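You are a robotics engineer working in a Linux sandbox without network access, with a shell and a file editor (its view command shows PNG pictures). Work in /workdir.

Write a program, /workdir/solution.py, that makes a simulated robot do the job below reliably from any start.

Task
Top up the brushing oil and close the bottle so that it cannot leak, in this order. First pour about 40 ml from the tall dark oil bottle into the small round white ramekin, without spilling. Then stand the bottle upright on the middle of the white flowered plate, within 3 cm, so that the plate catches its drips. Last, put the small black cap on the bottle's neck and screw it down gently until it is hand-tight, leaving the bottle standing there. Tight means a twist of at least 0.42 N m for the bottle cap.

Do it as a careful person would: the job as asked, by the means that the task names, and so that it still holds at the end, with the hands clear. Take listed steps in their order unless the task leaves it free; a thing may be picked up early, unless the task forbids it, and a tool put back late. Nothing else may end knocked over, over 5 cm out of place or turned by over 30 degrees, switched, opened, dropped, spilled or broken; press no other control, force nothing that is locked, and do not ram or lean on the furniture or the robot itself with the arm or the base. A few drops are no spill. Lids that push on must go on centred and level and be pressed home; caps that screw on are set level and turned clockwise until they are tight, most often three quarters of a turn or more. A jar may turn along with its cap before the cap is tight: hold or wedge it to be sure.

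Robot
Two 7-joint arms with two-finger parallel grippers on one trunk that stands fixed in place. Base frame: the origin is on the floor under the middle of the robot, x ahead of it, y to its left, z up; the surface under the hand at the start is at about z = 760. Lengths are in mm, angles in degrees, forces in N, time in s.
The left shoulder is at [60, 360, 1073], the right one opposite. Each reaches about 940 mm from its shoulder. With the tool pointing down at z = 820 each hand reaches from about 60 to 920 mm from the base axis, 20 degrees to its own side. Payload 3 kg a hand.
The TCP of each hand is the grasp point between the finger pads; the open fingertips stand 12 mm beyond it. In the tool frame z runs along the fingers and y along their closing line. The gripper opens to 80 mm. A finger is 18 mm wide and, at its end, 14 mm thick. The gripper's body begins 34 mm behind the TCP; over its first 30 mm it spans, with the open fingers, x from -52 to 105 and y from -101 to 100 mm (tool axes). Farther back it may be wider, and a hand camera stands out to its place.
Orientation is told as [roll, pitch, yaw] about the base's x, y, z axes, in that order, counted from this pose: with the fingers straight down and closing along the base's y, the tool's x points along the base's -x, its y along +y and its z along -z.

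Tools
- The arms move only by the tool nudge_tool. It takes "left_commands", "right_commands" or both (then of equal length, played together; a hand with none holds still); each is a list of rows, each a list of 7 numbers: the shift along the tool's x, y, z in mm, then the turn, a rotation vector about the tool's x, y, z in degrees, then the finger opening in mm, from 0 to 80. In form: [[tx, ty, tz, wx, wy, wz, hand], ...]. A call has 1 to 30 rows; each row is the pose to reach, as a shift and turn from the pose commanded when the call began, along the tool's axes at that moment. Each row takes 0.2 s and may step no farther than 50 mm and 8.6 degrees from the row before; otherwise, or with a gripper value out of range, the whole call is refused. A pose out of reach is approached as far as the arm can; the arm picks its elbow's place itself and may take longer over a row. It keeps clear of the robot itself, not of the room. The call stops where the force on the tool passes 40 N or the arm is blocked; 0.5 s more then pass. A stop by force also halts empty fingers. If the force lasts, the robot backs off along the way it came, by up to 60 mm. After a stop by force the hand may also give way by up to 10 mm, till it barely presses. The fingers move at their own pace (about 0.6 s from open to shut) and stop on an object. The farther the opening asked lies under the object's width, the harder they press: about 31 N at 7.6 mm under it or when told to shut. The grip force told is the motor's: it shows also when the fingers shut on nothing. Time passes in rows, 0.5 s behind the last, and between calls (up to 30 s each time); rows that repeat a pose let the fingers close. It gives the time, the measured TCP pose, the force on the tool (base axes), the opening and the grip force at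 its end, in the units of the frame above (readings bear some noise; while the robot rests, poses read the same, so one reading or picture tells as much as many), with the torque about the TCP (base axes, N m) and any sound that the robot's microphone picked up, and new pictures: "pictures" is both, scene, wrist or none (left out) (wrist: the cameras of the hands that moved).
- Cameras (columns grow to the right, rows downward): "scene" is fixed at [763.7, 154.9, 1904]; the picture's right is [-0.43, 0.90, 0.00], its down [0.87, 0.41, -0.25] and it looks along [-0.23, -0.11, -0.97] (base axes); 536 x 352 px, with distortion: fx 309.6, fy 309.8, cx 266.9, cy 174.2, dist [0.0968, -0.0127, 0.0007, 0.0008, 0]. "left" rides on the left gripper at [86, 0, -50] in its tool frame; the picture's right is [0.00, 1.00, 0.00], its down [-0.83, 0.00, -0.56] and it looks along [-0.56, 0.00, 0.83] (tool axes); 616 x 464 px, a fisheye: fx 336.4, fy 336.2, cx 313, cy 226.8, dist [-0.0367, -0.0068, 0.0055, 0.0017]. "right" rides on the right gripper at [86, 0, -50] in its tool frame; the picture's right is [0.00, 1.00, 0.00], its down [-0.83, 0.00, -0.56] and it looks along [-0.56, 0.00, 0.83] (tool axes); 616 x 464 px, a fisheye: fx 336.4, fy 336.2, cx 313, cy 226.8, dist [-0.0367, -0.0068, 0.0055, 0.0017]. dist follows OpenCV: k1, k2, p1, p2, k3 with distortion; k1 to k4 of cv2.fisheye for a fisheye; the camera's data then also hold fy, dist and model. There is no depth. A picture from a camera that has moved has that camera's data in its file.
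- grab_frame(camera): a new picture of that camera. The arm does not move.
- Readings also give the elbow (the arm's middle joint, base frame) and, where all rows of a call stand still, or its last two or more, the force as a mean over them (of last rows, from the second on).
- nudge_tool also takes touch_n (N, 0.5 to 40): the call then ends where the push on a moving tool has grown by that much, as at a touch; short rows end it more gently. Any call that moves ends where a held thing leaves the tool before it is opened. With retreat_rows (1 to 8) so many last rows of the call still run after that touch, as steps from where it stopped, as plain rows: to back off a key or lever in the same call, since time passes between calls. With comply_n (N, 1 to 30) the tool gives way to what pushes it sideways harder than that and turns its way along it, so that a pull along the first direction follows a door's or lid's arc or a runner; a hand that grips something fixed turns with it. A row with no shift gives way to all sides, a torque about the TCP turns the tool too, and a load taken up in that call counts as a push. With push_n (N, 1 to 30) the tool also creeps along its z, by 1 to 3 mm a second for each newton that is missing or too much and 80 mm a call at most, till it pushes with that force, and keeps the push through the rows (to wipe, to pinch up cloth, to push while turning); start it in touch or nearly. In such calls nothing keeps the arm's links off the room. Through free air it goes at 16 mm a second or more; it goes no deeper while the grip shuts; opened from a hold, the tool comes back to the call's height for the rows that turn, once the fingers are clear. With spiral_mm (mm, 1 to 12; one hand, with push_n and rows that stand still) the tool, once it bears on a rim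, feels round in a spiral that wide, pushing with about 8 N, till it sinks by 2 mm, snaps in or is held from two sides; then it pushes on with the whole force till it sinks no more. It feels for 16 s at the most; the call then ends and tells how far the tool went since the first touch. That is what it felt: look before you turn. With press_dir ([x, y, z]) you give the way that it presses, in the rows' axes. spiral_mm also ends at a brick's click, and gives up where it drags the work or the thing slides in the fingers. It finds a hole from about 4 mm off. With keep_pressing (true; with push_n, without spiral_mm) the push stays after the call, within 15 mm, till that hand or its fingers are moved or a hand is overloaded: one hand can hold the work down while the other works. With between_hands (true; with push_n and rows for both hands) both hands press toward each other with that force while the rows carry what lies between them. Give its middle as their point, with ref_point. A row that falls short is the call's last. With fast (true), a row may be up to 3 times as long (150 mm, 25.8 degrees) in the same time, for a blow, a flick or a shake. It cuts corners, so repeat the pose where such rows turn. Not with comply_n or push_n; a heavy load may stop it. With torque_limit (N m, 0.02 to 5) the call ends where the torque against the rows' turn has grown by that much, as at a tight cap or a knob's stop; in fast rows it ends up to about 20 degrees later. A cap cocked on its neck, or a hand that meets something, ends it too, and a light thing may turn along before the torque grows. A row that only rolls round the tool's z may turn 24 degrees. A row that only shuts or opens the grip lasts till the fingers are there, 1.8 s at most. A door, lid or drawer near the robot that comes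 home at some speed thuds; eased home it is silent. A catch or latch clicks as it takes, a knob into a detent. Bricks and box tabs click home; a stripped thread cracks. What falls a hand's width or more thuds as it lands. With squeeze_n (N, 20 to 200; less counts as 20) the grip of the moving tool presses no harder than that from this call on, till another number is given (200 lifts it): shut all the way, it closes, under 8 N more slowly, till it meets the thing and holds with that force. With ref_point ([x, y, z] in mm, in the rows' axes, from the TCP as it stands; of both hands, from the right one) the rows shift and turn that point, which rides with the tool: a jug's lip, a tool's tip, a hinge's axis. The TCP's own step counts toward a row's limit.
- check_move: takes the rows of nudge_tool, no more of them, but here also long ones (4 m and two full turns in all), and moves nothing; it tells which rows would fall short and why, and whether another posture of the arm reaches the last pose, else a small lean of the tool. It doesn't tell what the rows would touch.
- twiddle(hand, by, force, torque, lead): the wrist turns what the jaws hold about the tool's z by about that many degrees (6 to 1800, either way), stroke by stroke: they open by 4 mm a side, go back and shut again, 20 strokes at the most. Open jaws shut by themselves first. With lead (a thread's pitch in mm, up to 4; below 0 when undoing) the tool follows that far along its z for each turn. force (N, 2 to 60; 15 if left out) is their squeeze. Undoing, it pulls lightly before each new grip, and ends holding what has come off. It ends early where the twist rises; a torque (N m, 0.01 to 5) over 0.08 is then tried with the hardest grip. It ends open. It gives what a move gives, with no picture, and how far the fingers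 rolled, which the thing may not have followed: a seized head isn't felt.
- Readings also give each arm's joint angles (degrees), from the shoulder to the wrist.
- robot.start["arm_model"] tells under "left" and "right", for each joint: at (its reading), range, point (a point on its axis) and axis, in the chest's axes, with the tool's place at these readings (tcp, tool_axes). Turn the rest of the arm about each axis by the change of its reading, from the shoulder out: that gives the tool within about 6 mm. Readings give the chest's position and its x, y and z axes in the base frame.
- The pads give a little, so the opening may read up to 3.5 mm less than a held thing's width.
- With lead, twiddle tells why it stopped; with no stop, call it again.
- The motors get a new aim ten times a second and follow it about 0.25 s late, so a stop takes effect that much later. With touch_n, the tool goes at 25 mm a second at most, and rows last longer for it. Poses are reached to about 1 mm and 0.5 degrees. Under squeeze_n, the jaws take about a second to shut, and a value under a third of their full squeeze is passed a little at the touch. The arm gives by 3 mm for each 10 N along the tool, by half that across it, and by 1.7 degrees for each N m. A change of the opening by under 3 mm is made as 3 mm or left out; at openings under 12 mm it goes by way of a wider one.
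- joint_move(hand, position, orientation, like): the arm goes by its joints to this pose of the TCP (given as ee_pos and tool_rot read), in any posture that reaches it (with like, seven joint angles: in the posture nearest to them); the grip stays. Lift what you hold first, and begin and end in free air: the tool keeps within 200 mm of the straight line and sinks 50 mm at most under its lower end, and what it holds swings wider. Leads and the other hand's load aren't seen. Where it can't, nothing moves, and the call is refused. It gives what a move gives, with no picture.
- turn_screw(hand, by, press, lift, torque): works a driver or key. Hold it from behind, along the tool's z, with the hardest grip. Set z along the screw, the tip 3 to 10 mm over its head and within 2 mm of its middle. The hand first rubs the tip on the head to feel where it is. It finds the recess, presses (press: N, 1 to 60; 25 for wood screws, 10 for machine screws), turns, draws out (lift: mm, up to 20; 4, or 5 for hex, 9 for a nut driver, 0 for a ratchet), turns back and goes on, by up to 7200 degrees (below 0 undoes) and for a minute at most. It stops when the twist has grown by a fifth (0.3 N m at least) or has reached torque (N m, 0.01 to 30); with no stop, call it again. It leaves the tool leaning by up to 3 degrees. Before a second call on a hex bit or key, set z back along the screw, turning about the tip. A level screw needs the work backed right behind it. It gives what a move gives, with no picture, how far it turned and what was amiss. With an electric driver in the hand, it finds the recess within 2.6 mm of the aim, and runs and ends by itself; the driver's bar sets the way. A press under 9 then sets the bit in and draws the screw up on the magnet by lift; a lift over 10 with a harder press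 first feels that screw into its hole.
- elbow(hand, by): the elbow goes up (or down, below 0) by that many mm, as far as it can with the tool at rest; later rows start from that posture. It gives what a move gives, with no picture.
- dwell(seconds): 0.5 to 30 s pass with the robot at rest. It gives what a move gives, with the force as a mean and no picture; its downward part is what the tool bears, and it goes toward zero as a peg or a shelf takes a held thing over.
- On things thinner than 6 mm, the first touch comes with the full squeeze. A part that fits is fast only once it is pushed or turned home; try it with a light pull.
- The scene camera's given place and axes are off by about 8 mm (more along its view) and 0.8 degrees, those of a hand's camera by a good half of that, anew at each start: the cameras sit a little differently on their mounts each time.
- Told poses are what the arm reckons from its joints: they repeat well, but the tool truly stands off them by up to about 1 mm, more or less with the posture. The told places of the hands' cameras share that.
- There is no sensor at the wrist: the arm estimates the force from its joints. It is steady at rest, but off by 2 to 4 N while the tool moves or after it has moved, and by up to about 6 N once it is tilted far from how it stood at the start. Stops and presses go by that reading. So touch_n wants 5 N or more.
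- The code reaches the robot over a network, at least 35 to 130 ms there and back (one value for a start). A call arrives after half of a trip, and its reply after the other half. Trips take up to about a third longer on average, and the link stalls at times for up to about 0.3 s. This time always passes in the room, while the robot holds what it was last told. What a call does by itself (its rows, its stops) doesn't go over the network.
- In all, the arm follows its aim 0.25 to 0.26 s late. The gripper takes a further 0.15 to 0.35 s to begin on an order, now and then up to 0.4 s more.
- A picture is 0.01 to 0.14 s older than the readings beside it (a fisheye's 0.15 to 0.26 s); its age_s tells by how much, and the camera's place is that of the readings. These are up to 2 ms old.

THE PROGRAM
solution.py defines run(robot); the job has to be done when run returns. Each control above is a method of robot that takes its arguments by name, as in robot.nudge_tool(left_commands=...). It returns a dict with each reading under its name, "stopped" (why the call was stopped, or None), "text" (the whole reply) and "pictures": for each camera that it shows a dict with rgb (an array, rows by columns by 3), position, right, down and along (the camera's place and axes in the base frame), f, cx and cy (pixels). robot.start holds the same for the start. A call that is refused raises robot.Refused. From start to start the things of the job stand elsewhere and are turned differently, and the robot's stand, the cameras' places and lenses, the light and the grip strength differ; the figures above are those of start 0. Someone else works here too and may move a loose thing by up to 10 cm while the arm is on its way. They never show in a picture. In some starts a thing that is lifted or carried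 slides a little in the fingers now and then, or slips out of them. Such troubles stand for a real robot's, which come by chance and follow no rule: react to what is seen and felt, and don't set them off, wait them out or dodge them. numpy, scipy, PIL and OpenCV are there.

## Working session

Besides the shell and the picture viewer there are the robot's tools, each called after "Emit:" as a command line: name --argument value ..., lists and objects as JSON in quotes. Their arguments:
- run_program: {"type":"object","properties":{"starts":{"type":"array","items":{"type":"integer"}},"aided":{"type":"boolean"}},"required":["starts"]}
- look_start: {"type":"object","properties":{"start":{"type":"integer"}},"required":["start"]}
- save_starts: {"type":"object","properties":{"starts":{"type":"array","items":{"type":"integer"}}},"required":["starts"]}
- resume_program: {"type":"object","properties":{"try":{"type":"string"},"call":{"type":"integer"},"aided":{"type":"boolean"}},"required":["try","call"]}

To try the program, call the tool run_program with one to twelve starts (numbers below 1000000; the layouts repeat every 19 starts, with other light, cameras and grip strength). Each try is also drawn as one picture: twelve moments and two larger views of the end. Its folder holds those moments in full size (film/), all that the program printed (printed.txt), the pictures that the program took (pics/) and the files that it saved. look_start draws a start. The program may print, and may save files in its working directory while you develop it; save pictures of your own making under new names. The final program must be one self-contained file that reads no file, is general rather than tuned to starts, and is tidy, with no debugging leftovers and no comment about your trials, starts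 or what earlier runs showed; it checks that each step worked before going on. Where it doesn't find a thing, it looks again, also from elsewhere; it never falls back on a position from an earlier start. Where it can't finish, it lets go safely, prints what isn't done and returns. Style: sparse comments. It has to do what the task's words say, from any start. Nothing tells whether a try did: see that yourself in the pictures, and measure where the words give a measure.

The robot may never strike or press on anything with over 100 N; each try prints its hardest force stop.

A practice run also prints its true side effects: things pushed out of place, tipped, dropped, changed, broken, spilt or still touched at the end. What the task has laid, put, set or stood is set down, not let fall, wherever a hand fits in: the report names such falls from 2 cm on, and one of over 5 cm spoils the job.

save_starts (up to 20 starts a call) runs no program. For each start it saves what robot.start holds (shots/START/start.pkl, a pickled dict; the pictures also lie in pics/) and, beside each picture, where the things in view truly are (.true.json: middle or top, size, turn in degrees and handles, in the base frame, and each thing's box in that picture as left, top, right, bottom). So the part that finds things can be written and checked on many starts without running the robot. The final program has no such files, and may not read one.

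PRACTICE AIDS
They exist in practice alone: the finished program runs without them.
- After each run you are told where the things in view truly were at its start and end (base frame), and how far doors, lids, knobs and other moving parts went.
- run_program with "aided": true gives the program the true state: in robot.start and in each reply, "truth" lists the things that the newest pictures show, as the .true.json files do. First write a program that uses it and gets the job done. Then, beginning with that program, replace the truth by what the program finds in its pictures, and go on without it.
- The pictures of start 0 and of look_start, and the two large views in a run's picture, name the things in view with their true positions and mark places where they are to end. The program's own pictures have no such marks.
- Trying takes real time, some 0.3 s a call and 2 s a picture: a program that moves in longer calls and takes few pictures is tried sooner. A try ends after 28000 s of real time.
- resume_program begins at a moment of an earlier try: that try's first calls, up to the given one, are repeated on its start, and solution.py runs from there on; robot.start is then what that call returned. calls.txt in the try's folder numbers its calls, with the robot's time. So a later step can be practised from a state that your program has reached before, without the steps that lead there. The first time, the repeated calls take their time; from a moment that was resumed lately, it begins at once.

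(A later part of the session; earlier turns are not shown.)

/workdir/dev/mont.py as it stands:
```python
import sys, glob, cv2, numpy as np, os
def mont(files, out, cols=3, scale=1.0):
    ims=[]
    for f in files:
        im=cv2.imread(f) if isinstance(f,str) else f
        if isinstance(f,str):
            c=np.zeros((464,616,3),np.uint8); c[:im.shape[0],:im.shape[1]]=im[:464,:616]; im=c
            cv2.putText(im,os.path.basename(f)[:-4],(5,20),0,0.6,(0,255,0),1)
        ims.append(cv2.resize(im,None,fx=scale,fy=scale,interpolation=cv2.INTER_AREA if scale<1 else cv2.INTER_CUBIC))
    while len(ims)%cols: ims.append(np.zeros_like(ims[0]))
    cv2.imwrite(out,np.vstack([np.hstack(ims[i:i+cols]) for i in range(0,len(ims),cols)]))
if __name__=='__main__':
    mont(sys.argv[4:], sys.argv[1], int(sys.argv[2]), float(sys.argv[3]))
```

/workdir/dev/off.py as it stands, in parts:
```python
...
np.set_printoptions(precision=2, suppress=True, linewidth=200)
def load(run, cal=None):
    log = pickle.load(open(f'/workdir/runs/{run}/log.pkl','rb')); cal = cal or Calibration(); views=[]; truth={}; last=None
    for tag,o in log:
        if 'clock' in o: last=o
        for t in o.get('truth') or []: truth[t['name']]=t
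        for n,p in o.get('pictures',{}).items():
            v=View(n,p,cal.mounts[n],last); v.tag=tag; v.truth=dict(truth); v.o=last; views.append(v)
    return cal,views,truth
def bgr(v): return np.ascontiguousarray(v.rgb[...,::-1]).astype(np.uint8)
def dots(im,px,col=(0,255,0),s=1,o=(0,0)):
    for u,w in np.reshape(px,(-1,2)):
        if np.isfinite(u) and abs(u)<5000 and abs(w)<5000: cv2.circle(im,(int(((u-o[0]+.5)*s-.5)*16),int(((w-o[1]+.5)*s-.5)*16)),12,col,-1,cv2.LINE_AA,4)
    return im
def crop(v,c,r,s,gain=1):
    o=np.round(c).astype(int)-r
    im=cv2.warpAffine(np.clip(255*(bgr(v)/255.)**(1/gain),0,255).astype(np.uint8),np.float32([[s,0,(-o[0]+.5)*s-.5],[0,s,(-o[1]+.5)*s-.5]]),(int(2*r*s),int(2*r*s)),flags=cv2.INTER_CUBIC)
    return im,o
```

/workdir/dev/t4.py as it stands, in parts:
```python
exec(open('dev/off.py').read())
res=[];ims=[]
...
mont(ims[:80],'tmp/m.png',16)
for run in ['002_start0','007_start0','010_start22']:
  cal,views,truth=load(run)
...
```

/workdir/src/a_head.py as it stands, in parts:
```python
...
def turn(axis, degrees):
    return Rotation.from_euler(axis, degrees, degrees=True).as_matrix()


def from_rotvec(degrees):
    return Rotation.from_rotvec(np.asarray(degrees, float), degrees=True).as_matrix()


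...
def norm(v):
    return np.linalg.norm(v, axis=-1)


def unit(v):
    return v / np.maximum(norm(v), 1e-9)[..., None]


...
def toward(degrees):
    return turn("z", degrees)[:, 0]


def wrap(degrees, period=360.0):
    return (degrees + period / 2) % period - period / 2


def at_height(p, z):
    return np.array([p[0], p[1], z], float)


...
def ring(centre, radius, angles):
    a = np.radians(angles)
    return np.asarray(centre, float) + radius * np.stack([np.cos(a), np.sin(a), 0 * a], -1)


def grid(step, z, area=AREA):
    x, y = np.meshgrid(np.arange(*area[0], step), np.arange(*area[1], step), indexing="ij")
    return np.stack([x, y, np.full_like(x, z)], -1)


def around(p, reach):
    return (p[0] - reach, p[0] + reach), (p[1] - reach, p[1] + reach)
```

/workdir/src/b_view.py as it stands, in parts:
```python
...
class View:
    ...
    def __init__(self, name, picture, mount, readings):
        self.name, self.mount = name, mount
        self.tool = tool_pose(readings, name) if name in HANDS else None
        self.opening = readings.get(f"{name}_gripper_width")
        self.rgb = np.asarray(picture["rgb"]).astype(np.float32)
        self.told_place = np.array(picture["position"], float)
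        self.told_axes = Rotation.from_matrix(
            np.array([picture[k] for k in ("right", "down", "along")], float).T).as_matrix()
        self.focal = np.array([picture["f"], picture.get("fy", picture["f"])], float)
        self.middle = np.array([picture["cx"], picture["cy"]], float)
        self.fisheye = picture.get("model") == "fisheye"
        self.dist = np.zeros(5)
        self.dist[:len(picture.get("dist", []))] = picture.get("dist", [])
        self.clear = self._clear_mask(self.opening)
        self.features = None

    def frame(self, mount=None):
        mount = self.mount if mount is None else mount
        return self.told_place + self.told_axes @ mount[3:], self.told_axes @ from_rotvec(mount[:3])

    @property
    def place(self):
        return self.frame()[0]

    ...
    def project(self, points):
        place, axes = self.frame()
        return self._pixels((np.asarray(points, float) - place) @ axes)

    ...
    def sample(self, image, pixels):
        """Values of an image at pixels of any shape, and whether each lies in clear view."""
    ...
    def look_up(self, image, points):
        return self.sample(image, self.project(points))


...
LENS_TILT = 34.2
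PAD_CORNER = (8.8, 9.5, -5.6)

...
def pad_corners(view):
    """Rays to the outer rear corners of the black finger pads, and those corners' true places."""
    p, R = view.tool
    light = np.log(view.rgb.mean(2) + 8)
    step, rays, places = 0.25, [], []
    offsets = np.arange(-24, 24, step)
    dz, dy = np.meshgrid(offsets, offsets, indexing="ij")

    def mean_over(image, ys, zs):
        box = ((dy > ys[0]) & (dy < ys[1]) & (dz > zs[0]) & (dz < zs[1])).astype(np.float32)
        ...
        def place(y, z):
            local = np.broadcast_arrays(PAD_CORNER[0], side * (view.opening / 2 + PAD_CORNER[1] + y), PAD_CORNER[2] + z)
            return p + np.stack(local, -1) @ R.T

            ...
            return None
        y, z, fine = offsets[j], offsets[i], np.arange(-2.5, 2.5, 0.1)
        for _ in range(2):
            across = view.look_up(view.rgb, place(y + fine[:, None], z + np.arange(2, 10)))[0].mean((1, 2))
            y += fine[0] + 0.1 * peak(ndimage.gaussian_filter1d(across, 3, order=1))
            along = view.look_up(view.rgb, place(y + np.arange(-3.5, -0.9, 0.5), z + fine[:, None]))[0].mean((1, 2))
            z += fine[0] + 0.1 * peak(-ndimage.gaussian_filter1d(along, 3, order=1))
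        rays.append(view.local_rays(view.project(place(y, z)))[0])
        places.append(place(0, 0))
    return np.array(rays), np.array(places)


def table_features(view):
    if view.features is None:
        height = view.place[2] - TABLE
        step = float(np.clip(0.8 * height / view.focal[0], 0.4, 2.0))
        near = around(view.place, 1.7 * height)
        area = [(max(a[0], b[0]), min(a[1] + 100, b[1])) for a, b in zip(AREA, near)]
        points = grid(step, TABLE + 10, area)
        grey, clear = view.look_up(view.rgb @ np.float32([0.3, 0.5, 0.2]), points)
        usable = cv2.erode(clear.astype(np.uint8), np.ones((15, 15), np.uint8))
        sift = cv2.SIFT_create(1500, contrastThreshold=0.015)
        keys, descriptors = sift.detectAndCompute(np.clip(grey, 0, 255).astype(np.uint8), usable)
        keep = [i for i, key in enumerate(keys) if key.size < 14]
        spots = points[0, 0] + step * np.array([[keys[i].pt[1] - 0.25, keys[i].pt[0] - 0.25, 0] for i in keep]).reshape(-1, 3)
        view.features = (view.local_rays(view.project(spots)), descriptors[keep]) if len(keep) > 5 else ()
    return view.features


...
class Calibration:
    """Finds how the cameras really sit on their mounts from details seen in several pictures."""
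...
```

View /workdir/tmp/m.png

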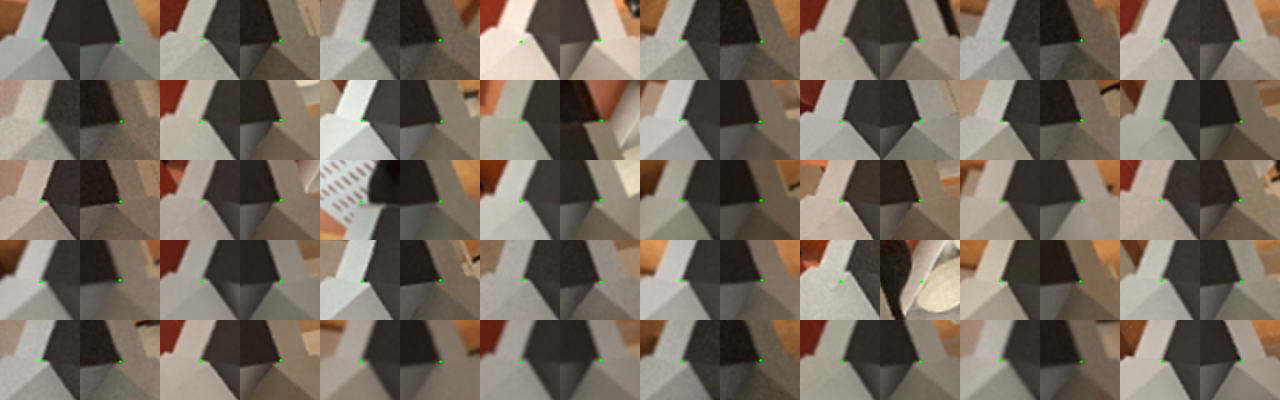

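```bash
cd /workdir && python3 - <<'EOF'
s=open('src/b_view.py').read()
s=s[:s.index('def table_features(view):')]
s=s.replace('''    """Rays to the outer rear corners of the black finger pads, and those corners' true places."""''','''    """Rays to the outer rear corners of the black pads and their known places, in camera axes."""''')
s=s.replace("        places.append(place(0, 0))\n","        places.append((place(0, 0) - view.told_place) @ view.told_axes)\n")
s=s.replace("        self.features = None\n","")
s=s.replace('''    def frame(self, mount=None):
        mount = self.mount if mount is None else mount
        return self.told_place + self.told_axes @ mount[3:], self.told_axes @ from_rotvec(mount[:3])
''','''    def frame(self):
        return self.told_place + self.told_axes @ self.mount[3:], self.told_axes @ from_rotvec(self.mount[:3])
''')
s+='''def fit_mount(views):
    """How a hand camera really sits on its mount, from where it sees its own open fingers."""
    found = np.array([c for c in map(pad_corners, views) if c is not None])
    if len(found) < 2:
        return None
    rays = []
    for seen in found[:, 0].transpose(1, 0, 2):
        agree = norm(seen[:, None] - seen) < 0.006
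        best = agree[np.argmax(agree.sum(1))]
        if best.sum() < 2:
            return None
        rays.append(seen[best].mean(0))
    places, spread = found[:, 1].mean(0), np.array([0.3] * 3 + [3.0] * 3)

    def residuals(mount):
        return np.r_[((unit(places - mount[3:]) @ from_rotvec(mount[:3]) - rays) / 0.001).ravel(), mount / spread]

    return least_squares(residuals, np.zeros(6)).x


'''
s=s.replace("PAD_CORNER = (8.8, 9.5, -5.6)","PAD_CORNER = (8.8, 9.4, -5.6)")
open('src/b_view.py','w').write(s)
s=open('dev/off.py').read()
s=s.replace("cal = cal or Calibration();","own=cal is None; cal = cal or {n:np.zeros(6) for n in (*HANDS,'scene')};").replace("cal.mounts[n]","cal[n]")
s=s.replace("    return cal,views,truth","""    for h in HANDS if own else ():
        m=fit_mount([v for v in views if v.name==h and v.opening>79][:5])
        if m is None: print('no mount',run,h)
        else: cal[h][:]=m
    return cal,views,truth""")
open('dev/off.py','w').write(s)
EOF
cat > dev/t5.py <<'EOF'
exec(open('dev/off.py').read())
cal,views,truth=load('002_start0'); print(cal)
L=[v for v in views if v.name=='left']; Rr=[v for v in views if v.name=='right']
_,v7,_=load('007_start0',cal)
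ims=[]
for v,c in [(L[4],(745,185,760)),(L[5],(745,185,760)),([v for v in v7 if v.name=='right'][0],(386,53,765))]:
    c=np.array(c,float); d=unit(at_height(c-v.place,0)); n=np.cross(UP,d)
    z,y=np.meshgrid(np.arange(320,-10,-1/3),np.arange(-45,45,1/3),indexing='ij')
    im=v.look_up(v.rgb,c+y[...,None]*n+z[...,None]*UP)[0]; im=(255*(im[...,::-1]/255)**0.5).astype(np.uint8).copy()
    for zz in range(0,320,10): im[(320-zz)*3,::6]=(0,255,0); cv2.putText(im,str(zz),(0,(320-zz)*3),0,0.35,(255,0,0))
    for yy in range(-40,41,10): im[::6,(45+yy)*3]=(0,255,0)
    ims.append(im)
col=[]
for v,c,z,r in [(Rr[0],(384,-246),806,55),(Rr[-1],(385,54),778,110)]:
    im=v.look_up(v.rgb,grid(2*r/495,z,around(c,r)))[0][:495,:495,::-1].astype(np.uint8).copy()
    for k in range(-r+r%10,r,10): i=int((k+r)*495/2/r); im[i,::5]=im[::5,i]=(0,200,0)
    col.append(im)
cv2.imwrite('tmp/m.png',np.hstack(ims+[np.vstack(col)]))
EOF
python3 dev/t5.py
```

```text
{'left': array([-0.03, -0.01, -0.08,  1.13, -0.68, -5.65]), 'right': array([ 0.06,  0.06, -0.09,  4.54, -2.96,  3.38]), 'scene': array([0., 0., 0., 0., 0., 0.])}
```

View /workdir/tmp/m.png

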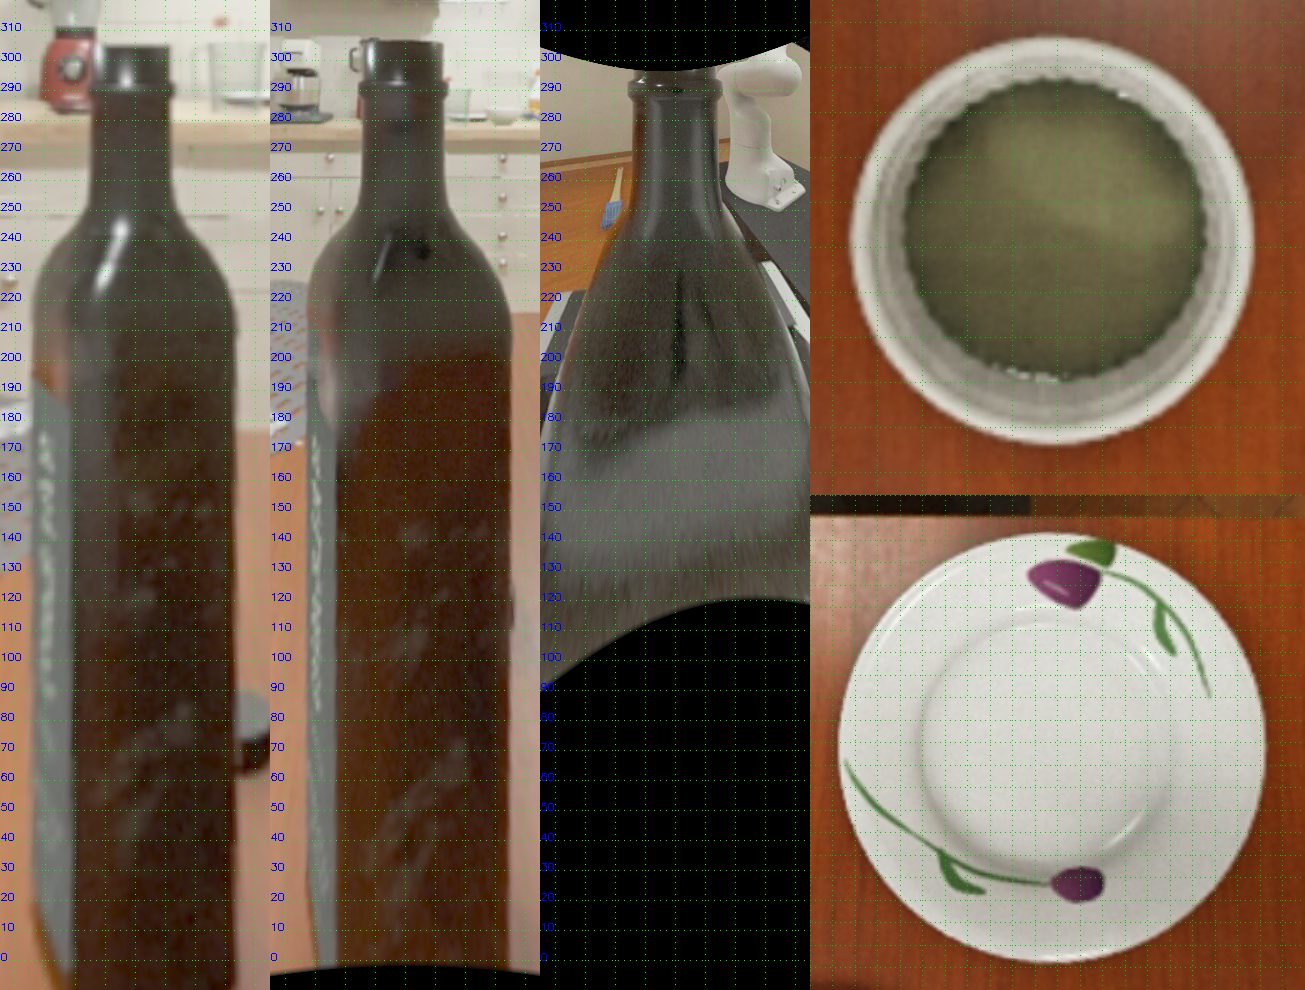

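```bash
cd /workdir && cat > src/c_find.py <<'EOF'
# ---------------------------------------------------------------- finding things

def darkness(view):
    return -np.log(np.maximum(view.rgb[..., 0] - 0.5 * view.rgb[..., 2], 0) + 15)


def paleness(view):
    return np.log(view.rgb[..., 2] + 60)


class Solid:
    """A stack of rounded squares, each given as (height, half width, corner radius)."""

    def __init__(self, sections, shade, spokes=64):
        sections = np.array(sections, float)
        rows = [[sections[0, 0], 1, 1]]
        for a, b in zip(sections, sections[1:]):
            rows.extend(np.linspace(a, b, int(np.ceil(norm(b - a) / 5)), endpoint=False))
        z, half, corner = np.array(rows + [sections[-1], [sections[-1, 0], 1, 1]]).T[..., None]
        u = ring((0, 0, 0), 1, (np.arange(spokes) + 0.5) * 360 / spokes)
        self.mesh = (half - corner)[..., None] * np.sign(u) + corner[..., None] * u + z[..., None] * UP
        rise = unit(np.diff(self.mesh, axis=0))
        rise = np.concatenate([rise[:1], rise[1:] + rise[:-1], rise[-1:]])
        self.normals = unit(np.cross(np.cross(UP, u), rise))
        self.shade = shade

    def outline(self, view, p, R):
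        """Points of the outer outline in the solid's axes, with their pixels and outward ways."""
        facing = (self.normals * unit((view.place - p) @ R - self.mesh)).sum(-1, keepdims=True)
        table = np.concatenate([self.mesh, self.normals, facing], -1)
        found = []
        for a, b in ((table, np.roll(table, 1, 1)), (table[1:], table[:-1])):
            cross = a[..., 6] * b[..., 6] < 0
            a, b = a[cross], b[cross]
            mix = a + (b - a) * (a[:, 6:] / (a[:, 6:] - b[:, 6:]))
            for middle, edge in ((a, b), (b, a)):
                on_end = norm(middle[:, :2]) < 2
                mix[on_end, :3] = edge[on_end, :3]
            found.append(mix)
        found = np.concatenate(found)
        pixels = view.project(found[:, :3] @ R.T + p)
        outward = unit(view.project((found[:, :3] + 0.2 * found[:, 3:6]) @ R.T + p) - pixels)
        filled = np.zeros(view.clear.shape, np.float32)
        rings = np.clip(view.project(self.mesh @ R.T + p), -3000, 3000).round().astype(np.int32)
        for i in range(len(rings) - 1):
            cv2.fillConvexPoly(filled, cv2.convexHull(rings[i:i + 2].reshape(-1, 2)), 1)
        inside, clear = view.sample(filled, pixels + 2.5 * outward)
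        keep = clear & (inside < 0.5)
        return found[keep, :3], pixels[keep], outward[keep]


BOTTLE = Solid([(0, 24, 9), (1.5, 27.5, 12), (5, 29, 13), (208, 29, 13), (220, 28.3, 15), (230, 26, 18), (238, 22.3, 19),
                (245, 17.8, 17), (251, 15, 15), (259, 13.8, 13.8), (286, 13.3, 13.3), (288, 15.1, 15.1),
                (291.5, 15.1, 15.1), (293, 13.4, 13.4), (304.5, 13.4, 13.4), (305.7, 12.3, 12.3)], darkness)
CAP = Solid([(0, 16.3, 16.3), (0.3, 16.6, 16.6), (17, 16.6, 16.6), (18, 15.8, 15.8)], darkness)
RIM = Solid([(42.5, 43.5, 43.5), (43.6, 44.8, 44.8), (44.9, 44.8, 44.8), (46, 43.5, 43.5)], paleness)
PLATE = Solid([(15, 93.5, 93.5), (16, 95, 95), (17, 95, 95), (18, 93.5, 93.5)], paleness)
BOTTLE_HEIGHT, CAP_HEIGHT, RIM_HEIGHT, PLATE_FLOOR = 306.0, 18.0, 46.0, 5.0


class Fit:
    """Moves a solid, through place(x), until its outline lies on the edges in the views."""

    def __init__(self, solid, views, place, x, spread, reaches=(9, 5, 3, 3)):
        shades = [cv2.GaussianBlur(solid.shade(v), (0, 0), 0.7) for v in views]
        first = self.x = np.array(x, float)
        self.support, self.count = 0.0, 0
        for reach in reaches:
            edges = [self._edges(solid, v, shade, place(self.x), reach) for v, shade in zip(views, shades)]
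            strong = np.concatenate([e[3] for e in edges])
            if strong.sum() < 10:
                self.support = 0.0
                break

            def misses(x):
                p, R = place(x)
                return np.concatenate([((v.project(points @ R.T + p) - target) * outward).sum(1)
                                       for v, (points, target, outward, _) in zip(views, edges)])[strong]

            self.x = least_squares(lambda x: np.r_[misses(x), (x - first) / spread], self.x,
                                   loss="cauchy", f_scale=reach / 4, x_scale=spread, max_nfev=8).x
            self.count = int((abs(misses(self.x)) < 0.6 * reach).sum())
            self.support = self.count / len(strong)
        self.p, self.R = place(self.x)

    @staticmethod
    def _edges(solid, view, shade, pose, reach):
        points, pixels, outward = solid.outline(view, *pose)
        steps = np.arange(-reach - 1, reach + 1.1, 0.25)
        values, clear = view.sample(shade, pixels[:, None] + steps[:, None] * outward[:, None])
        fall = (values[:, :-8] - values[:, 8:]) * clear[:, :-8] * clear[:, 8:]
        steps = steps[4:-4]
        best = np.argmax(fall * (1 - 0.3 * (steps / reach) ** 4), axis=1)
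        strong = fall[np.arange(len(best)), best] > 0.09
        return points, pixels + steps[best, None] * outward, outward, strong


def standing(z):
    return lambda x: (at_height(x, z), turn("z", x[2] if len(x) > 2 else 0))


def best_spots(score, points, count, apart):
    score, spots = score.copy(), []
    for _ in range(count):
        i = np.unravel_index(np.argmax(score), score.shape)
        spots.append((points[i], float(score[i])))
        score[norm(points - points[i]) < apart] = -9
    return spots


def disc_spots(views, shade, height, inner, outer, area, count=3):
    """Where a round patch stands out from all that surrounds it."""
    step = 2.5
    points = grid(step, TABLE + height, [(low - outer, high + outer) for low, high in area])
    total, weight = np.zeros((2, *points.shape[:2]), np.float32)
    for view in views:
        values, clear = view.look_up(cv2.GaussianBlur(shade(view), (0, 0), 0.8), points)
        for way in ring((0, 0, 0), -1 / step, np.arange(0, 360, 22.5))[:, :2]:
            a, b = (tuple(np.round(way * r).astype(int)) for r in (inner, outer))
            seen = np.roll(clear, a, (0, 1)) & np.roll(clear, b, (0, 1))
            total += seen * np.clip(np.roll(values, a, (0, 1)) - np.roll(values, b, (0, 1)), -0.5, 0.6)
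            weight += seen
    inside = (slice(int(outer / step), -int(outer / step)),) * 2
    return best_spots((total / (weight + 4 * len(views)))[inside], points[inside], count, outer)


def find_round(solid, views, spots, least):
    fits = [(Fit(solid, views, standing(TABLE), p[:2], [30, 30]), score) for p, score in spots if score > 0.12]
    fits = [(fit.support * score, fit) for fit, score in fits if fit.support > least and fit.count >= 25]
    return max(fits, key=lambda f: f[0])[1] if fits else None


def find_plate(views, area=AREA):
    return find_round(PLATE, views, disc_spots(views, paleness, 17, 89, 102, area), 0.65)


def find_ramekin(views, area=AREA):
    return find_round(RIM, views, disc_spots(views, paleness, 45, 41.5, 51, area), 0.7)


def find_cap(views, area=AREA):
    return find_round(CAP, views, disc_spots(views, darkness, 9, 11, 27, area, 5), 0.7)


def column_spots(views, rungs, area, count):
    """Where something dark stands upright; rungs are (height, distance that lies beside it)."""
    points = grid(8.0, TABLE, area)
    total, weight = np.zeros((2, *points.shape[:2]), np.float32)
    for view in views:
        shade = cv2.GaussianBlur(darkness(view), (0, 0), 1.5)
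        across = unit(np.cross(UP, points - view.place))
        for height, beside in rungs:
            values, clear = view.look_up(shade, np.stack([points + height * UP + k * beside * across for k in (0, -1, 1)]))
            seen = clear.all(0)
            total += seen * np.clip(values[0] - values[1:].max(0), -0.3, 0.7)
            weight += seen
    return best_spots(total / (weight + 0.3 * len(rungs) * len(views)), points, count, 50)


def fit_bottle(views, p, yaws=(0, 22, 45, 67)):
    fits = [Fit(BOTTLE, views, standing(p[2]), [p[0], p[1], yaw], [30, 30, 60], (12, 6, 3, 2)) for yaw in yaws]
    return max(fits, key=lambda fit: fit.support)


def find_bottle(views, area=AREA):
    rungs = [(h, 48) for h in (25, 80, 135, 200)] + [(h, 25) for h in (268, 280, 292)]
    for p, score in column_spots(views, rungs, area, 2):
        fit = fit_bottle(views, p)
        if score > 0.2 and fit.support > 0.5 and fit.count > 60:
            return fit
    return None


EOF
cat > dev/t6.py <<'EOF'
exec(open('dev/off.py').read())
for run in sys.argv[1:]:
    cal,views,truth=load(run)
    use=[v for v in views if v.name!='scene'][:8]
    out=[]
    for name,f in [('plate',find_plate),('oil dish',find_ramekin),('bottle cap',find_cap),('olive oil bottle',find_bottle)]:
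        t=time.time(); fit=f(use); T=truth.get(name); c=np.array(T.get('centre',T.get('top')))[:2] if T else 0
        out.append(f"{name[-6:]} "+(f"{fit.x[:2]-c} {fit.support:.2f}" if fit else 'NONE')+(f" yaw {wrap(fit.x[2]-T['yaw'],90):.1f}" if fit and len(fit.x)>2 else '')+f" {time.time()-t:.1f}s")
    print(run,' | '.join(out))
    print('    ',*[np.array([s for p,s in sp]) for sp in (disc_spots(use, paleness, 17, 89, 102, AREA),disc_spots(use, paleness, 45, 41.5, 51, AREA),disc_spots(use, darkness, 9, 11, 27, AREA),column_spots(use,[(h, 48) for h in (25, 80, 135, 200)] + [(h, 25) for h in (268, 280, 292)],AREA,3))])
EOF
python3 dev/t6.py 010_start{20,21,22,27,34,35}
```

```text
010_start20 plate [-1.05 -2.05] 0.70 0.4s | l dish NONE 0.2s | le cap [398.31 131.53] 0.73 0.4s | bottle [-0.91 -1.17] 0.87 yaw 1.6 0.6s
     [0.46 0.13 0.12] [0.28 0.11 0.1 ] [0.4  0.39 0.35] [0.44 0.22 0.17]
010_start21 plate [-1.46 -2.73] 0.81 0.2s | l dish [-0.59 -2.  ] 0.70 0.2s | le cap [797.53  77.42] 0.84 0.4s | bottle [-1.64 -1.25] 0.82 yaw -4.6 0.6s
     [0.45 0.12 0.12] [0.34 0.1  0.1 ] [0.44 0.38 0.36] [0.48 0.19 0.12]
010_start22 plate [0.59 0.65] 0.99 0.2s | l dish [0.54 0.64] 0.77 0.2s | le cap [352.41 138.23] 0.75 0.4s | bottle [-0.37 -0.91] 0.95 yaw -3.1 0.6s
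     [0.45 0.14 0.11] [0.25 0.11 0.11] [0.39 0.38 0.34] [0.43 0.14 0.11]
010_start27 plate [0.63 2.09] 0.88 0.2s | l dish [-0.07  0.95] 0.73 0.2s | le cap [851.97  80.69] 0.86 0.4s | bottle [1.69 1.49] 0.84 yaw -5.7 0.6s
     [0.46 0.12 0.12] [0.25 0.11 0.11] [0.42 0.39 0.39] [0.46 0.19 0.17]
010_start34 plate [-0.53 -1.32] 0.93 0.3s | l dish [-0.77 -0.83] 0.94 0.2s | le cap [799.71  78.22] 0.86 0.4s | bottle [-1.14 -0.57] 0.92 yaw 4.0 0.6s
     [0.46 0.13 0.12] [0.39 0.12 0.11] [0.39 0.38 0.35] [0.44 0.18 0.11]
010_start35 plate [-0.02 -4.4 ] 0.90 0.2s | l dish [ 0.29 -3.88] 0.84 0.2s | le cap [800.48  74.78] 0.78 0.4s | bottle [ 1.2  -7.35] 0.84 yaw 1.3 0.6s
     [0.47 0.11 0.11] [0.29 0.11 0.11] [0.43 0.39 0.36] [0.47 0.17 0.16]
```

```bash
cd /workdir && python3 - <<'EOF'
s=open('src/b_view.py').read()
s=s[:s.index('def fit_mount(views):')]
s+='''def agreed_corners(views):
    """The pad corners on which most pictures of one hand agree."""
    found = np.array([c for c in map(pad_corners, views) if c is not None])
    if len(found) < 2:
        return None
    rays = []
    for seen in found[:, 0].transpose(1, 0, 2):
        agree = norm(seen[:, None] - seen) < 0.006
        best = agree[np.argmax(agree.sum(1))]
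        if best.sum() < 2:
            return None
        rays.append(seen[best].mean(0))
    return np.array(rays), found[:, 1].mean(0)


def fit_mounts(mounts, corners, fits=()):
    """Corrects the hand cameras, so that they agree with the pads and with each other on things seen."""
    spread = np.tile([0.35] * 3 + [3.0] * 3, 2)

    def residuals(x):
        out = [x[:12] / spread]
        for hand, mount in zip(HANDS, x[:12].reshape(2, 6)):
            mounts[hand][:] = mount
            rays, places = corners[hand]
            out.append((unit(places - mount[3:]) @ from_rotvec(mount[:3]) - rays).ravel() / 0.0007)
        for fit, shift in zip(fits, x[12:].reshape(-1, 2)):
            miss = fit.misses(fit.p + at_height(shift, 0), fit.R)
            out.append(0.6 * np.sign(miss) * np.sqrt(np.log1p((miss / 1.5) ** 2)))
        return np.concatenate(out)

    residuals(least_squares(residuals, np.r_[mounts["left"], mounts["right"], np.zeros(2 * len(fits))]).x)


'''
open('src/b_view.py','w').write(s)
s=open('src/c_find.py').read()
a=s.index('        for reach in reaches:'); b=s.index('    @staticmethod\n    def _edges')
s=s[:a]+'''        for reach in reaches:
            self.edges = [(v, *self._edges(solid, v, shade, place(self.x), reach)) for v, shade in zip(views, shades)]
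            self.strong = np.concatenate([edges[4] for edges in self.edges])
            if self.strong.sum() < 10:
                self.support, self.count = 0.0, 0
                break
            self.x = least_squares(lambda x: np.r_[self.misses(*place(x)), (x - first) / spread], self.x,
                                   loss="cauchy", f_scale=reach / 4, x_scale=spread, max_nfev=8).x
            self.count = int((abs(self.misses(*place(self.x))) < 0.6 * reach).sum())
            self.support = self.count / len(self.strong)
        self.p, self.R = place(self.x)

    def misses(self, p, R):
        return np.concatenate([((view.project(points @ R.T + p) - target) * outward).sum(1)
                               for view, points, target, outward, _ in self.edges])[self.strong]

'''+s[b:]
s=s.replace("        self.support, self.count = 0.0, 0\n        for reach","        for reach")
s=s.replace('''    return -np.log(np.maximum(view.rgb[..., 0] - 0.5 * view.rgb[..., 2], 0) + 15)''','''    """High for black things, also where they shine; low for wood and for other colours."""
    red, green, blue = view.rgb.transpose(2, 0, 1)
    return -np.log(np.max([red - 0.5 * blue, blue - 0.6 * red, green - 0.6 * blue], axis=0) + 15)''')
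open('src/c_find.py','w').write(s)
s=open('dev/off.py').read()
a=s.index('    for h in HANDS if own'); b=s.index('    return cal,views,truth')
s=s[:a]+'''    if own:
        use={h:[v for v in views if v.name==h and v.opening>79][:nv] for h in HANDS}
        corners={h:agreed_corners(use[h]) for h in HANDS}
        fit_mounts(cal,corners); use=use['left']+use['right']
        for _ in range(2): fit_mounts(cal,corners,[f for f in (find_plate(use),find_ramekin(use),find_bottle(use)) if f])
'''+s[b:]
s=s.replace("def load(run, cal=None):","def load(run, cal=None, nv=4):")
open('dev/off.py','w').write(s)
EOF
sed -i 's/, area), 0.65)/, area), 0.5)/; s/41.5, 51, area), 0.7)/41.5, 51, area), 0.55)/' src/c_find.py
sed -i "s/    print('    ',\*/    print('    ',cal['left'],cal['right'],*/" dev/t6.py
python3 dev/t6.py 010_start{20,21,22,27,34,35}
cat > dev/t7.py <<'EOF'
exec(open('dev/off.py').read())
cal,views,truth=load('002_start0',nv=9); print(cal); pickle.dump(cal,open('tmp/cal0.pkl','wb'))
L=[v for v in views if v.name=='left']
f=fit_bottle(L[:7],np.array([745,185,760.])); print(f.x,f.support)
ims=[]
for v,pts,tg,ow,st in f.edges[:6]:
    px=v.project(pts@f.R.T+f.p); im,o=crop(v,(px.min(0)+px.max(0))/2,int(np.ptp(px,axis=0).max()/2+10),1,1.8); r=im.shape[0]//2; s=250/r
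    im,o=crop(v,(px.min(0)+px.max(0))/2,r,s,1.8); dots(im,px,(0,255,0),s,o); ims.append(cv2.resize(im,(500,500))[:,125:375])
mont(ims,'tmp/m.png',6)
m=f.misses(f.p,f.R); pts=np.concatenate([e[1] for e in f.edges])[f.strong]; d=np.concatenate([norm(e[1]@f.R.T+f.p-e[0].place) for e in f.edges])[f.strong]/336
for a,b in zip([0,3,8,60,120,180,205,215,225,235,242,249,256,270,285,293,303],[3,8,60,120,180,205,215,225,235,242,249,256,270,285,293,303,307]):
    k=(pts[:,2]>=a)&(pts[:,2]<b); print(a,b,k.sum(),np.percentile(-(m*d)[k],[25,50,75]) if k.any() else '')
EOF
python3 dev/t7.py
```

```text
010_start20 plate [ 0.46 -0.38] 0.96 0.2s | l dish [ 1.18 -0.32] 0.94 0.2s | le cap [799.44  30.66] 0.84 0.5s | bottle [0.91 0.37] 0.92 yaw 2.0 0.6s
     [ 0.18  0.27 -0.17 -1.38  3.79 -5.63] [-0.31  0.01  0.21  0.6   0.28  2.41] [0.47 0.11 0.11] [0.35 0.1  0.1 ] [0.35 0.31 0.28] [0.45 0.22 0.14]
010_start21 plate [-1.04 -1.51] 0.98 0.3s | l dish [ 0.33 -2.15] 0.86 0.2s | le cap [798.13  79.32] 0.92 0.5s | bottle [-0.06  0.24] 0.88 yaw -1.2 0.7s
     [-0.11  0.15 -0.62  0.69  2.84 -5.13] [-0.1   0.12  0.17  1.96  3.    1.16] [0.46 0.11 0.11] [0.38 0.11 0.1 ] [0.44 0.27 0.25] [0.48 0.19 0.11]
010_start22 plate [2.11 0.54] 1.00 0.3s | l dish [1.8  1.43] 0.73 0.2s | le cap [751.6   29.36] 0.82 0.5s | bottle [ 1.21 -0.3 ] 0.96 yaw -3.1 0.7s
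     [-0.1   0.47  0.41  0.2   1.19  3.16] [ 0.07  0.08  0.37  3.56 -0.99 -8.18] [0.45 0.12 0.11] [0.26 0.1  0.1 ] [0.33 0.27 0.26] [0.43 0.15 0.12]
010_start27 plate [1.85 1.63] 0.97 0.3s | l dish [0.89 1.72] 0.89 0.2s | le cap [852.04  79.69] 0.96 0.5s | bottle [ 1.44 -0.91] 0.89 yaw -5.8 0.7s
     [  0.08   0.08   0.74  -0.64  -4.56 -10.03] [-0.14  0.05  0.39  2.15  0.51  5.52] [0.46 0.12 0.12] [0.31 0.11 0.11] [0.43 0.31 0.28] [0.46 0.19 0.15]
010_start34 plate [0.09 0.02] 1.00 0.3s | l dish [0.01 0.08] 0.96 0.2s | le cap [800.08  79.75] 0.91 0.5s | bottle [-0.06 -0.01] 0.96 yaw 4.1 0.7s
     [ 0.23  0.19 -0.07 -2.    0.62 -8.49] [-0.09 -0.2  -0.22 -0.31 -5.09  3.  ] [0.47 0.12 0.11] [0.4  0.11 0.11] [0.35 0.3  0.28] [0.45 0.15 0.1 ]
010_start35 plate [ 0.54 -1.22] 1.00 0.2s | l dish [ 0.76 -1.71] 0.96 0.2s | le cap [800.42  79.68] 0.98 0.5s | bottle [ 1.36 -1.2 ] 0.96 yaw 1.8 0.7s
     [ 0.16  0.46  0.08 -3.44  2.8  -0.07] [-0.46  0.76  0.19  3.83 -1.12 -2.96] [0.47 0.11 0.11] [0.36 0.11 0.11] [0.44 0.32 0.27] [0.47 0.18 0.15]
{'left': array([-0.11, -0.01, -0.24,  0.94, -0.82, -5.65]), 'right': array([-0.12,  0.09, -0.12,  4.55, -3.33,  3.62]), 'scene': array([0., 0., 0., 0., 0., 0.])}
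[746.42 183.85  67.39] 0.8106427090532136
0 3 31 [0.65 1.26 2.85]
3 8 103 [-0.62 -0.04  0.4 ]
8 60 179 [-0.68 -0.03  0.47]
60 120 157 [-0.54 -0.03  0.28]
120 180 164 [-0.55 -0.03  0.36]
180 205 67 [-0.41 -0.02  0.25]
205 215 41 [-0.29  0.52  0.82]
215 225 77 [0.41 0.85 0.98]
225 235 70 [0.63 0.87 0.98]
235 242 19 [0.06 0.64 0.87]
242 249 23 [-0.7   0.22  0.48]
249 256 21 [-0.23  0.06  0.31]
256 270 28 [-0.3  -0.05  0.31]
270 285 51 [-0.43 -0.13  0.36]
285 293 106 [-0.44 -0.07  0.19]
293 303 67 [-0.16  0.26  0.42]
303 307 206 [-0.5  -0.02  0.31]
```

View /workdir/tmp/m.png

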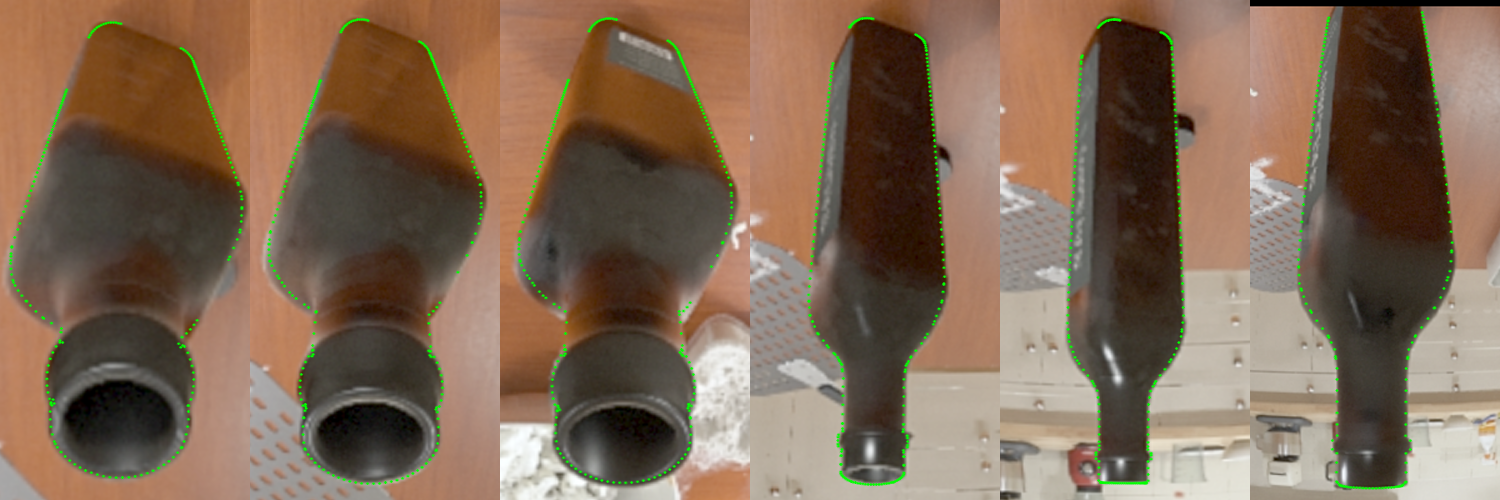

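```bash
cd /workdir && python3 - <<'EOF'
s=open('src/c_find.py').read()
s=s.replace('''        u = ring((0, 0, 0), 1, (np.arange(spokes) + 0.5) * 360 / spokes)
        self.mesh = (half - corner)[..., None] * np.sign(u) + corner[..., None] * u + z[..., None] * UP
''','''        flat = np.linspace(-1, 1, 10)[1:-1] if (half > corner).any() else []
        quarter = [((1, 0, 0), (1, y, 0)) for y in flat] + [(toward(a), (1, 1, 0)) for a in np.arange(3, 90, 6)]
        u, side = np.concatenate([np.array(quarter) @ turn("z", a).T for a in range(0, 360, 90)]).transpose(1, 0, 2)
        self.mesh = (half - corner)[..., None] * side + corner[..., None] * u + z[..., None] * UP
''').replace("def __init__(self, sections, shade, spokes=64):","def __init__(self, sections, shade):")
s=s.replace("(0, 24, 9), (1.5, 27.5, 12), (5, 29, 13), (208, 29, 13), (220, 28.3, 15), (230, 26, 18), (238, 22.3, 19),","(0, 25, 9), (1.5, 28, 12), (5, 29, 12), (210, 29, 12), (220, 28.4, 13), (230, 26.2, 16), (238, 22.5, 18),")
s=s.replace('''        keep = clear & (inside < 0.5)
''','''        keep = np.flatnonzero(clear & (inside < 0.5))
        keep = keep[np.unique(np.round(pixels[keep] / 1.5), axis=0, return_index=True)[1]]
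''')
a=s.index("    total, weight = np.zeros((2, *points.shape[:2]), np.float32)\n    for view in views:\n        values, clear = view.look_up(cv2.GaussianBlur(shade"); b=s.index("def find_round")
s=s[:a]+'''    ways = ring((0, 0, 0), -1 / step, np.arange(0, 360, 22.5))[:, :2]
    total, weight = np.zeros((2, len(ways), *points.shape[:2]), np.float32)
    for view in views:
        values, clear = view.look_up(cv2.GaussianBlur(shade(view), (0, 0), 0.8), points)
        for k, way in enumerate(ways):
            a, b = (tuple(np.round(way * r).astype(int)) for r in (inner, outer))
            seen = np.roll(clear, a, (0, 1)) & np.roll(clear, b, (0, 1))
            total[k] += seen * np.clip(np.roll(values, a, (0, 1)) - np.roll(values, b, (0, 1)), -0.5, 0.6)
            weight[k] += seen
    contrast = np.sort(total / (weight + 0.25 * len(views)), axis=0)
    inside = (slice(int(outer / step), -int(outer / step)),) * 2
    return best_spots((contrast.mean(0) + contrast[2])[inside] / 2, points[inside], count, outer)


'''+s[b:]
open('src/c_find.py','w').write(s)
EOF
sed -i "s/cal\['left'\],cal\['right'\],//" dev/t6.py; python3 dev/t6.py 010_start{20,21,22,27,34,35}
cat > src/d_arm.py <<'EOF'
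# ---------------------------------------------------------------- arms and free space

HAND_BALLS = np.array([(0, 0, z, 47) for z in (-245, -200, -155, -115)]
                      + [(0, y, -66, 35) for y in (-72, -36, 0, 36, 72)]
                      + [(-28, 0, -68, 28), (55, 0, -80, 22), (98, 0, -67, 34)], float)
FINGER_BALLS = np.array([(0, side * y, z, 15) for side in (-1, 1) for y, z in ((46, 0), (56, -24))], float)


class Arm:
    """Kinematics for many postures at once. Like the robot, solve() takes the least joint motion."""

    def __init__(self, start, hand):
        model = start["arm_model"][hand]
        chest, axes = np.array(start["chest position"]), np.array(start["chest axes"])
        self.at = np.array(model["at"])
        self.low, self.high = np.array(model["range"]).T
        self.points = np.array(model["point"]) @ axes + chest
        self.axes = unit(np.array(model["axis"]) @ axes)
        self.tcp = np.array(model["tcp"]) @ axes + chest
        self.R = Rotation.from_matrix((np.array(model["tool_axes"]) @ axes).T).as_matrix()
        self.skew = np.cross(np.eye(3), self.axes[:, None])
        self.shoulder = self.points[0]

    def forward(self, q):
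        angles = np.radians(np.atleast_2d(q) - self.at)[..., None, None]
        R, t = np.tile(np.eye(3), (len(angles), 1, 1)), 0.0
        points, axes = np.empty((2, len(angles), 7, 3))
        for i, K in enumerate(self.skew):
            points[:, i], axes[:, i] = R @ self.points[i] + t, R @ self.axes[i]
            R = R @ (np.eye(3) + np.sin(angles[:, i]) * K + (1 - np.cos(angles[:, i])) * (K @ K))
            t = points[:, i] - R @ self.points[i]
        return R @ self.tcp + t, R @ self.R, points, axes

    def solve(self, q, p, R, steps=3):
        q = np.atleast_2d(q).astype(float)
        for step in range(steps + 1):
            now_p, now_R, points, axes = self.forward(q)
            error = np.c_[p - now_p, 300 * Rotation.from_matrix(R @ now_R.transpose(0, 2, 1)).as_rotvec()]
            if step == steps:
                return q, norm(error)
            J = np.concatenate([np.cross(axes, now_p[:, None] - points), 300 * axes], 2)
            move = (J @ np.linalg.solve(J.transpose(0, 2, 1) @ J + 100 * np.eye(6), error[..., None]))[..., 0]
            move *= 0.4 / np.maximum(abs(move).max(1, keepdims=True), 0.4)
            q = np.clip(q + np.degrees(move), self.low, self.high)

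    def postures(self, p, R, tries=250):
        """Distinct ways to reach a pose, shoulder forward and elbow not hanging low."""
        low, high = self.low.copy(), self.high.copy()
        low[:3], high[:3] = (-60, -30, -80), (90, 80, 80)
        q, error = self.solve(np.random.default_rng(0).uniform(low, high, (tries, 7)), p, R, 35)
        q = q[(error < 1) & (abs(q[:, 0]) < 115) & (abs(q[:, 2]) < 115)]
        return q[np.unique(np.round(q / 12), axis=0, return_index=True)[1]]

    def margin(self, q):
        """Degrees left before a joint's end or a straight elbow."""
        return np.minimum(np.minimum(q - self.low, self.high - q).min(-1), q[..., 3] - 30)

    def balls(self, q, carried=FINGER_BALLS):
        """Balls (x, y, z, radius) that cover the arm, the hand and what it carries."""
        p, R, points, axes = self.forward(q)
        elbow, wrist = points[:, 3], points[:, 4]
        fore = axes[:, 4] * np.sign((axes[:, 4] * (wrist - elbow)).sum(1, keepdims=True))
        links = [(points[:, 2] + k * (points[:, 1] - points[:, 2]), 68) for k in (0.2, 0.5)]
        links += [(elbow + k * axes[:, 3], 62) for k in (-50, 50)]
        links += [(wrist - back * fore + aside * axes[:, 5], radius) for back, aside, radius in
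                  ((330, 0, 62), (260, 0, 62), (200, 20, 62), (140, 75, 45), (80, 85, 45), (0, 72, 62), (0, 0, 52))]
        on_tool = np.r_[HAND_BALLS, carried]
        centres = np.concatenate([np.stack([c for c, _ in links], 1), p[:, None] + on_tool[:, :3] @ R.transpose(0, 2, 1)], 1)
        radii = np.r_[[r for _, r in links], on_tool[:, 3]]
        return np.dstack([centres, np.broadcast_to(radii, centres.shape[:2])])


def gap_between(balls, others):
    if not len(others):
        return np.full(len(balls), 999.0)
    return (norm(balls[:, :, None, :3] - others[:, :3]) - balls[:, :, None, 3] - others[:, 3]).min((1, 2))


class Clutter:
    """How high things stand on the table, carved out of what the views show as bare wood."""

    STEP, DISH_HEIGHT, MILL_HEIGHT = 10.0, 90.0, 185.0

    def __init__(self, views, bottle, plate, ramekin):
        self.cells = grid(self.STEP, TABLE)
        levels = np.arange(10, self.DISH_HEIGHT + 1, self.STEP)
        voxels = self.cells[:, :, None] + levels[:, None] * UP
        bare, seen = np.zeros((2, *voxels.shape[:3]))
        for view in views:
            red, green, blue = cv2.blur(view.rgb, (3, 3)).transpose(2, 0, 1)
            wood = (green < 0.72 * red) & (blue < 0.62 * red) & (red > 45)
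            values, clear = view.look_up(cv2.erode(wood.astype(np.float32), np.ones((5, 5))), voxels)
            bare += clear * values
            seen += clear
        self.heights = (((bare < 0.5 + 0.15 * seen) & (seen >= 2)) * levels).max(2)
        self.heights[self.near(bottle, 48)] = 0
        self.heights[self.near(plate, 98)] = 15
        self.heights[self.near(ramekin, 50)] = RIM_HEIGHT
        self.columns = [p for p, score in column_spots(views, [(h, 42) for h in (40, 80, 120, 150)], AREA, 4)
                        if score > 0.17 and norm(p - at_height(bottle, TABLE)) > 55]
        for p in self.columns:
            self.heights[self.near(p, 33)] = self.MILL_HEIGHT
        self.update()

    def near(self, p, radius):
        return norm(self.cells[..., :2] - np.asarray(p)[:2]) < radius

    def update(self):
        rise = 5.0
        free = np.arange(0, 330, rise) > self.heights[..., None]
        self.distance = ndimage.distance_transform_edt(free, sampling=(self.STEP, self.STEP, rise))
        self.spacing = np.array([self.STEP, self.STEP, rise])

    def gap(self, balls):
        index = (balls[..., :3] - self.cells[0, 0]) / self.spacing
        distance = ndimage.map_coordinates(self.distance, np.moveaxis(index, -1, 0), order=1, mode="nearest")
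        return (distance - balls[..., 3]).min(-1)


EOF
cat > dev/t8.py <<'EOF'
exec(open('dev/off.py').read())
ims=[]
for run in sys.argv[1:]:
    cal,views,truth=load(run)
    use=[v for v in views if v.name!='scene'][:8]
    b,p,r=find_bottle(use),find_plate(use),find_ramekin(use)
    t=time.time(); c=Clutter(use,b.p,p.p,r.p); print(round(time.time()-t,1),[(q[:2],round(s,2)) for q,s in column_spots(use, [(h, 42) for h in (40, 80, 120, 150)], AREA, 4)])
    ims.append(cv2.resize(cv2.applyColorMap(np.clip(c.heights*2.3,0,255).astype(np.uint8),cv2.COLORMAP_JET),None,fx=3,fy=3,interpolation=cv2.INTER_NEAREST))
mont(ims,'tmp/m.png',3)
EOF
python3 dev/t8.py 010_start{20,21,22,27,34,35}
```

```text
010_start20 plate [ 0.55 -0.35] 0.96 0.3s | l dish [ 1.01 -0.32] 0.91 0.2s | le cap [799.34  30.77] 0.83 0.5s | bottle [1.45 0.68] 0.91 yaw 1.7 0.7s
     [0.47 0.08 0.07] [0.31 0.07 0.06] [0.33 0.2  0.19] [0.45 0.22 0.14]
010_start21 plate [-0.99 -1.76] 0.99 0.3s | l dish [ 0.33 -2.22] 0.83 0.2s | le cap [798.23  79.35] 0.90 0.5s | bottle [ 0.41 -0.32] 0.83 yaw -5.0 0.7s
     [0.44 0.07 0.06] [0.35 0.07 0.06] [0.43 0.16 0.16] [0.48 0.19 0.11]
010_start22 plate [2.02 0.6 ] 0.99 0.3s | l dish [1.9  1.58] 0.70 0.2s | le cap [751.38  29.61] 0.81 0.5s | bottle [ 1.43 -0.36] 0.96 yaw -3.1 0.7s
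     [0.44 0.07 0.07] [0.24 0.07 0.07] [0.25 0.21 0.19] [0.43 0.15 0.12]
010_start27 plate [1.83 1.65] 0.97 0.3s | l dish [0.75 1.6 ] 0.88 0.2s | le cap [852.17  79.67] 0.95 0.5s | bottle [ 1.51 -0.86] 0.86 yaw 2.3 0.7s
     [0.46 0.08 0.07] [0.28 0.08 0.06] [0.42 0.21 0.19] [0.46 0.19 0.15]
010_start34 plate [ 0.05 -0.08] 1.00 0.2s | l dish [-0.05 -0.07] 0.96 0.2s | le cap [800.1   79.86] 0.91 0.5s | bottle [ 0.   -0.12] 0.97 yaw 4.6 0.8s
     [0.47 0.08 0.07] [0.38 0.06 0.06] [0.3  0.21 0.19] [0.45 0.15 0.1 ]
010_start35 plate [ 0.63 -1.23] 1.00 0.3s | l dish [ 0.85 -1.69] 0.96 0.2s | le cap [800.37  79.79] 0.97 0.6s | bottle [ 1.68 -1.29] 0.97 yaw 0.0 0.8s
     [0.47 0.07 0.07] [0.33 0.07 0.07] [0.43 0.23 0.2 ] [0.47 0.18 0.15]
0.2 [(array([812., -38.]), 0.46), (array([764., 154.]), 0.36), (array([404., 146.]), 0.17), (array([ 436., -470.]), 0.16)]
0.2 [(array([836., -62.]), 0.5), (array([764., 202.]), 0.32), (array([540., -46.]), 0.13), (array([ 948., -182.]), 0.12)]
0.2 [(array([764., -30.]), 0.47), (array([708., 146.]), 0.32), (array([ 156., -438.]), 0.17), (array([ 204., -318.]), 0.12)]
0.2 [(array([876., -62.]), 0.49), (array([820., 202.]), 0.35), (array([452., 194.]), 0.18), (array([ 820., -134.]), 0.16)]
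0.2 [(array([692.,  66.]), 0.41), (array([764., 202.]), 0.18), (array([404., 194.]), 0.18), (array([ 196., -310.]), 0.15)]
0.2 [(array([828., -78.]), 0.49), (array([764., 202.]), 0.35), (array([412., 194.]), 0.2), (array([ 180., -430.]), 0.12)]
```

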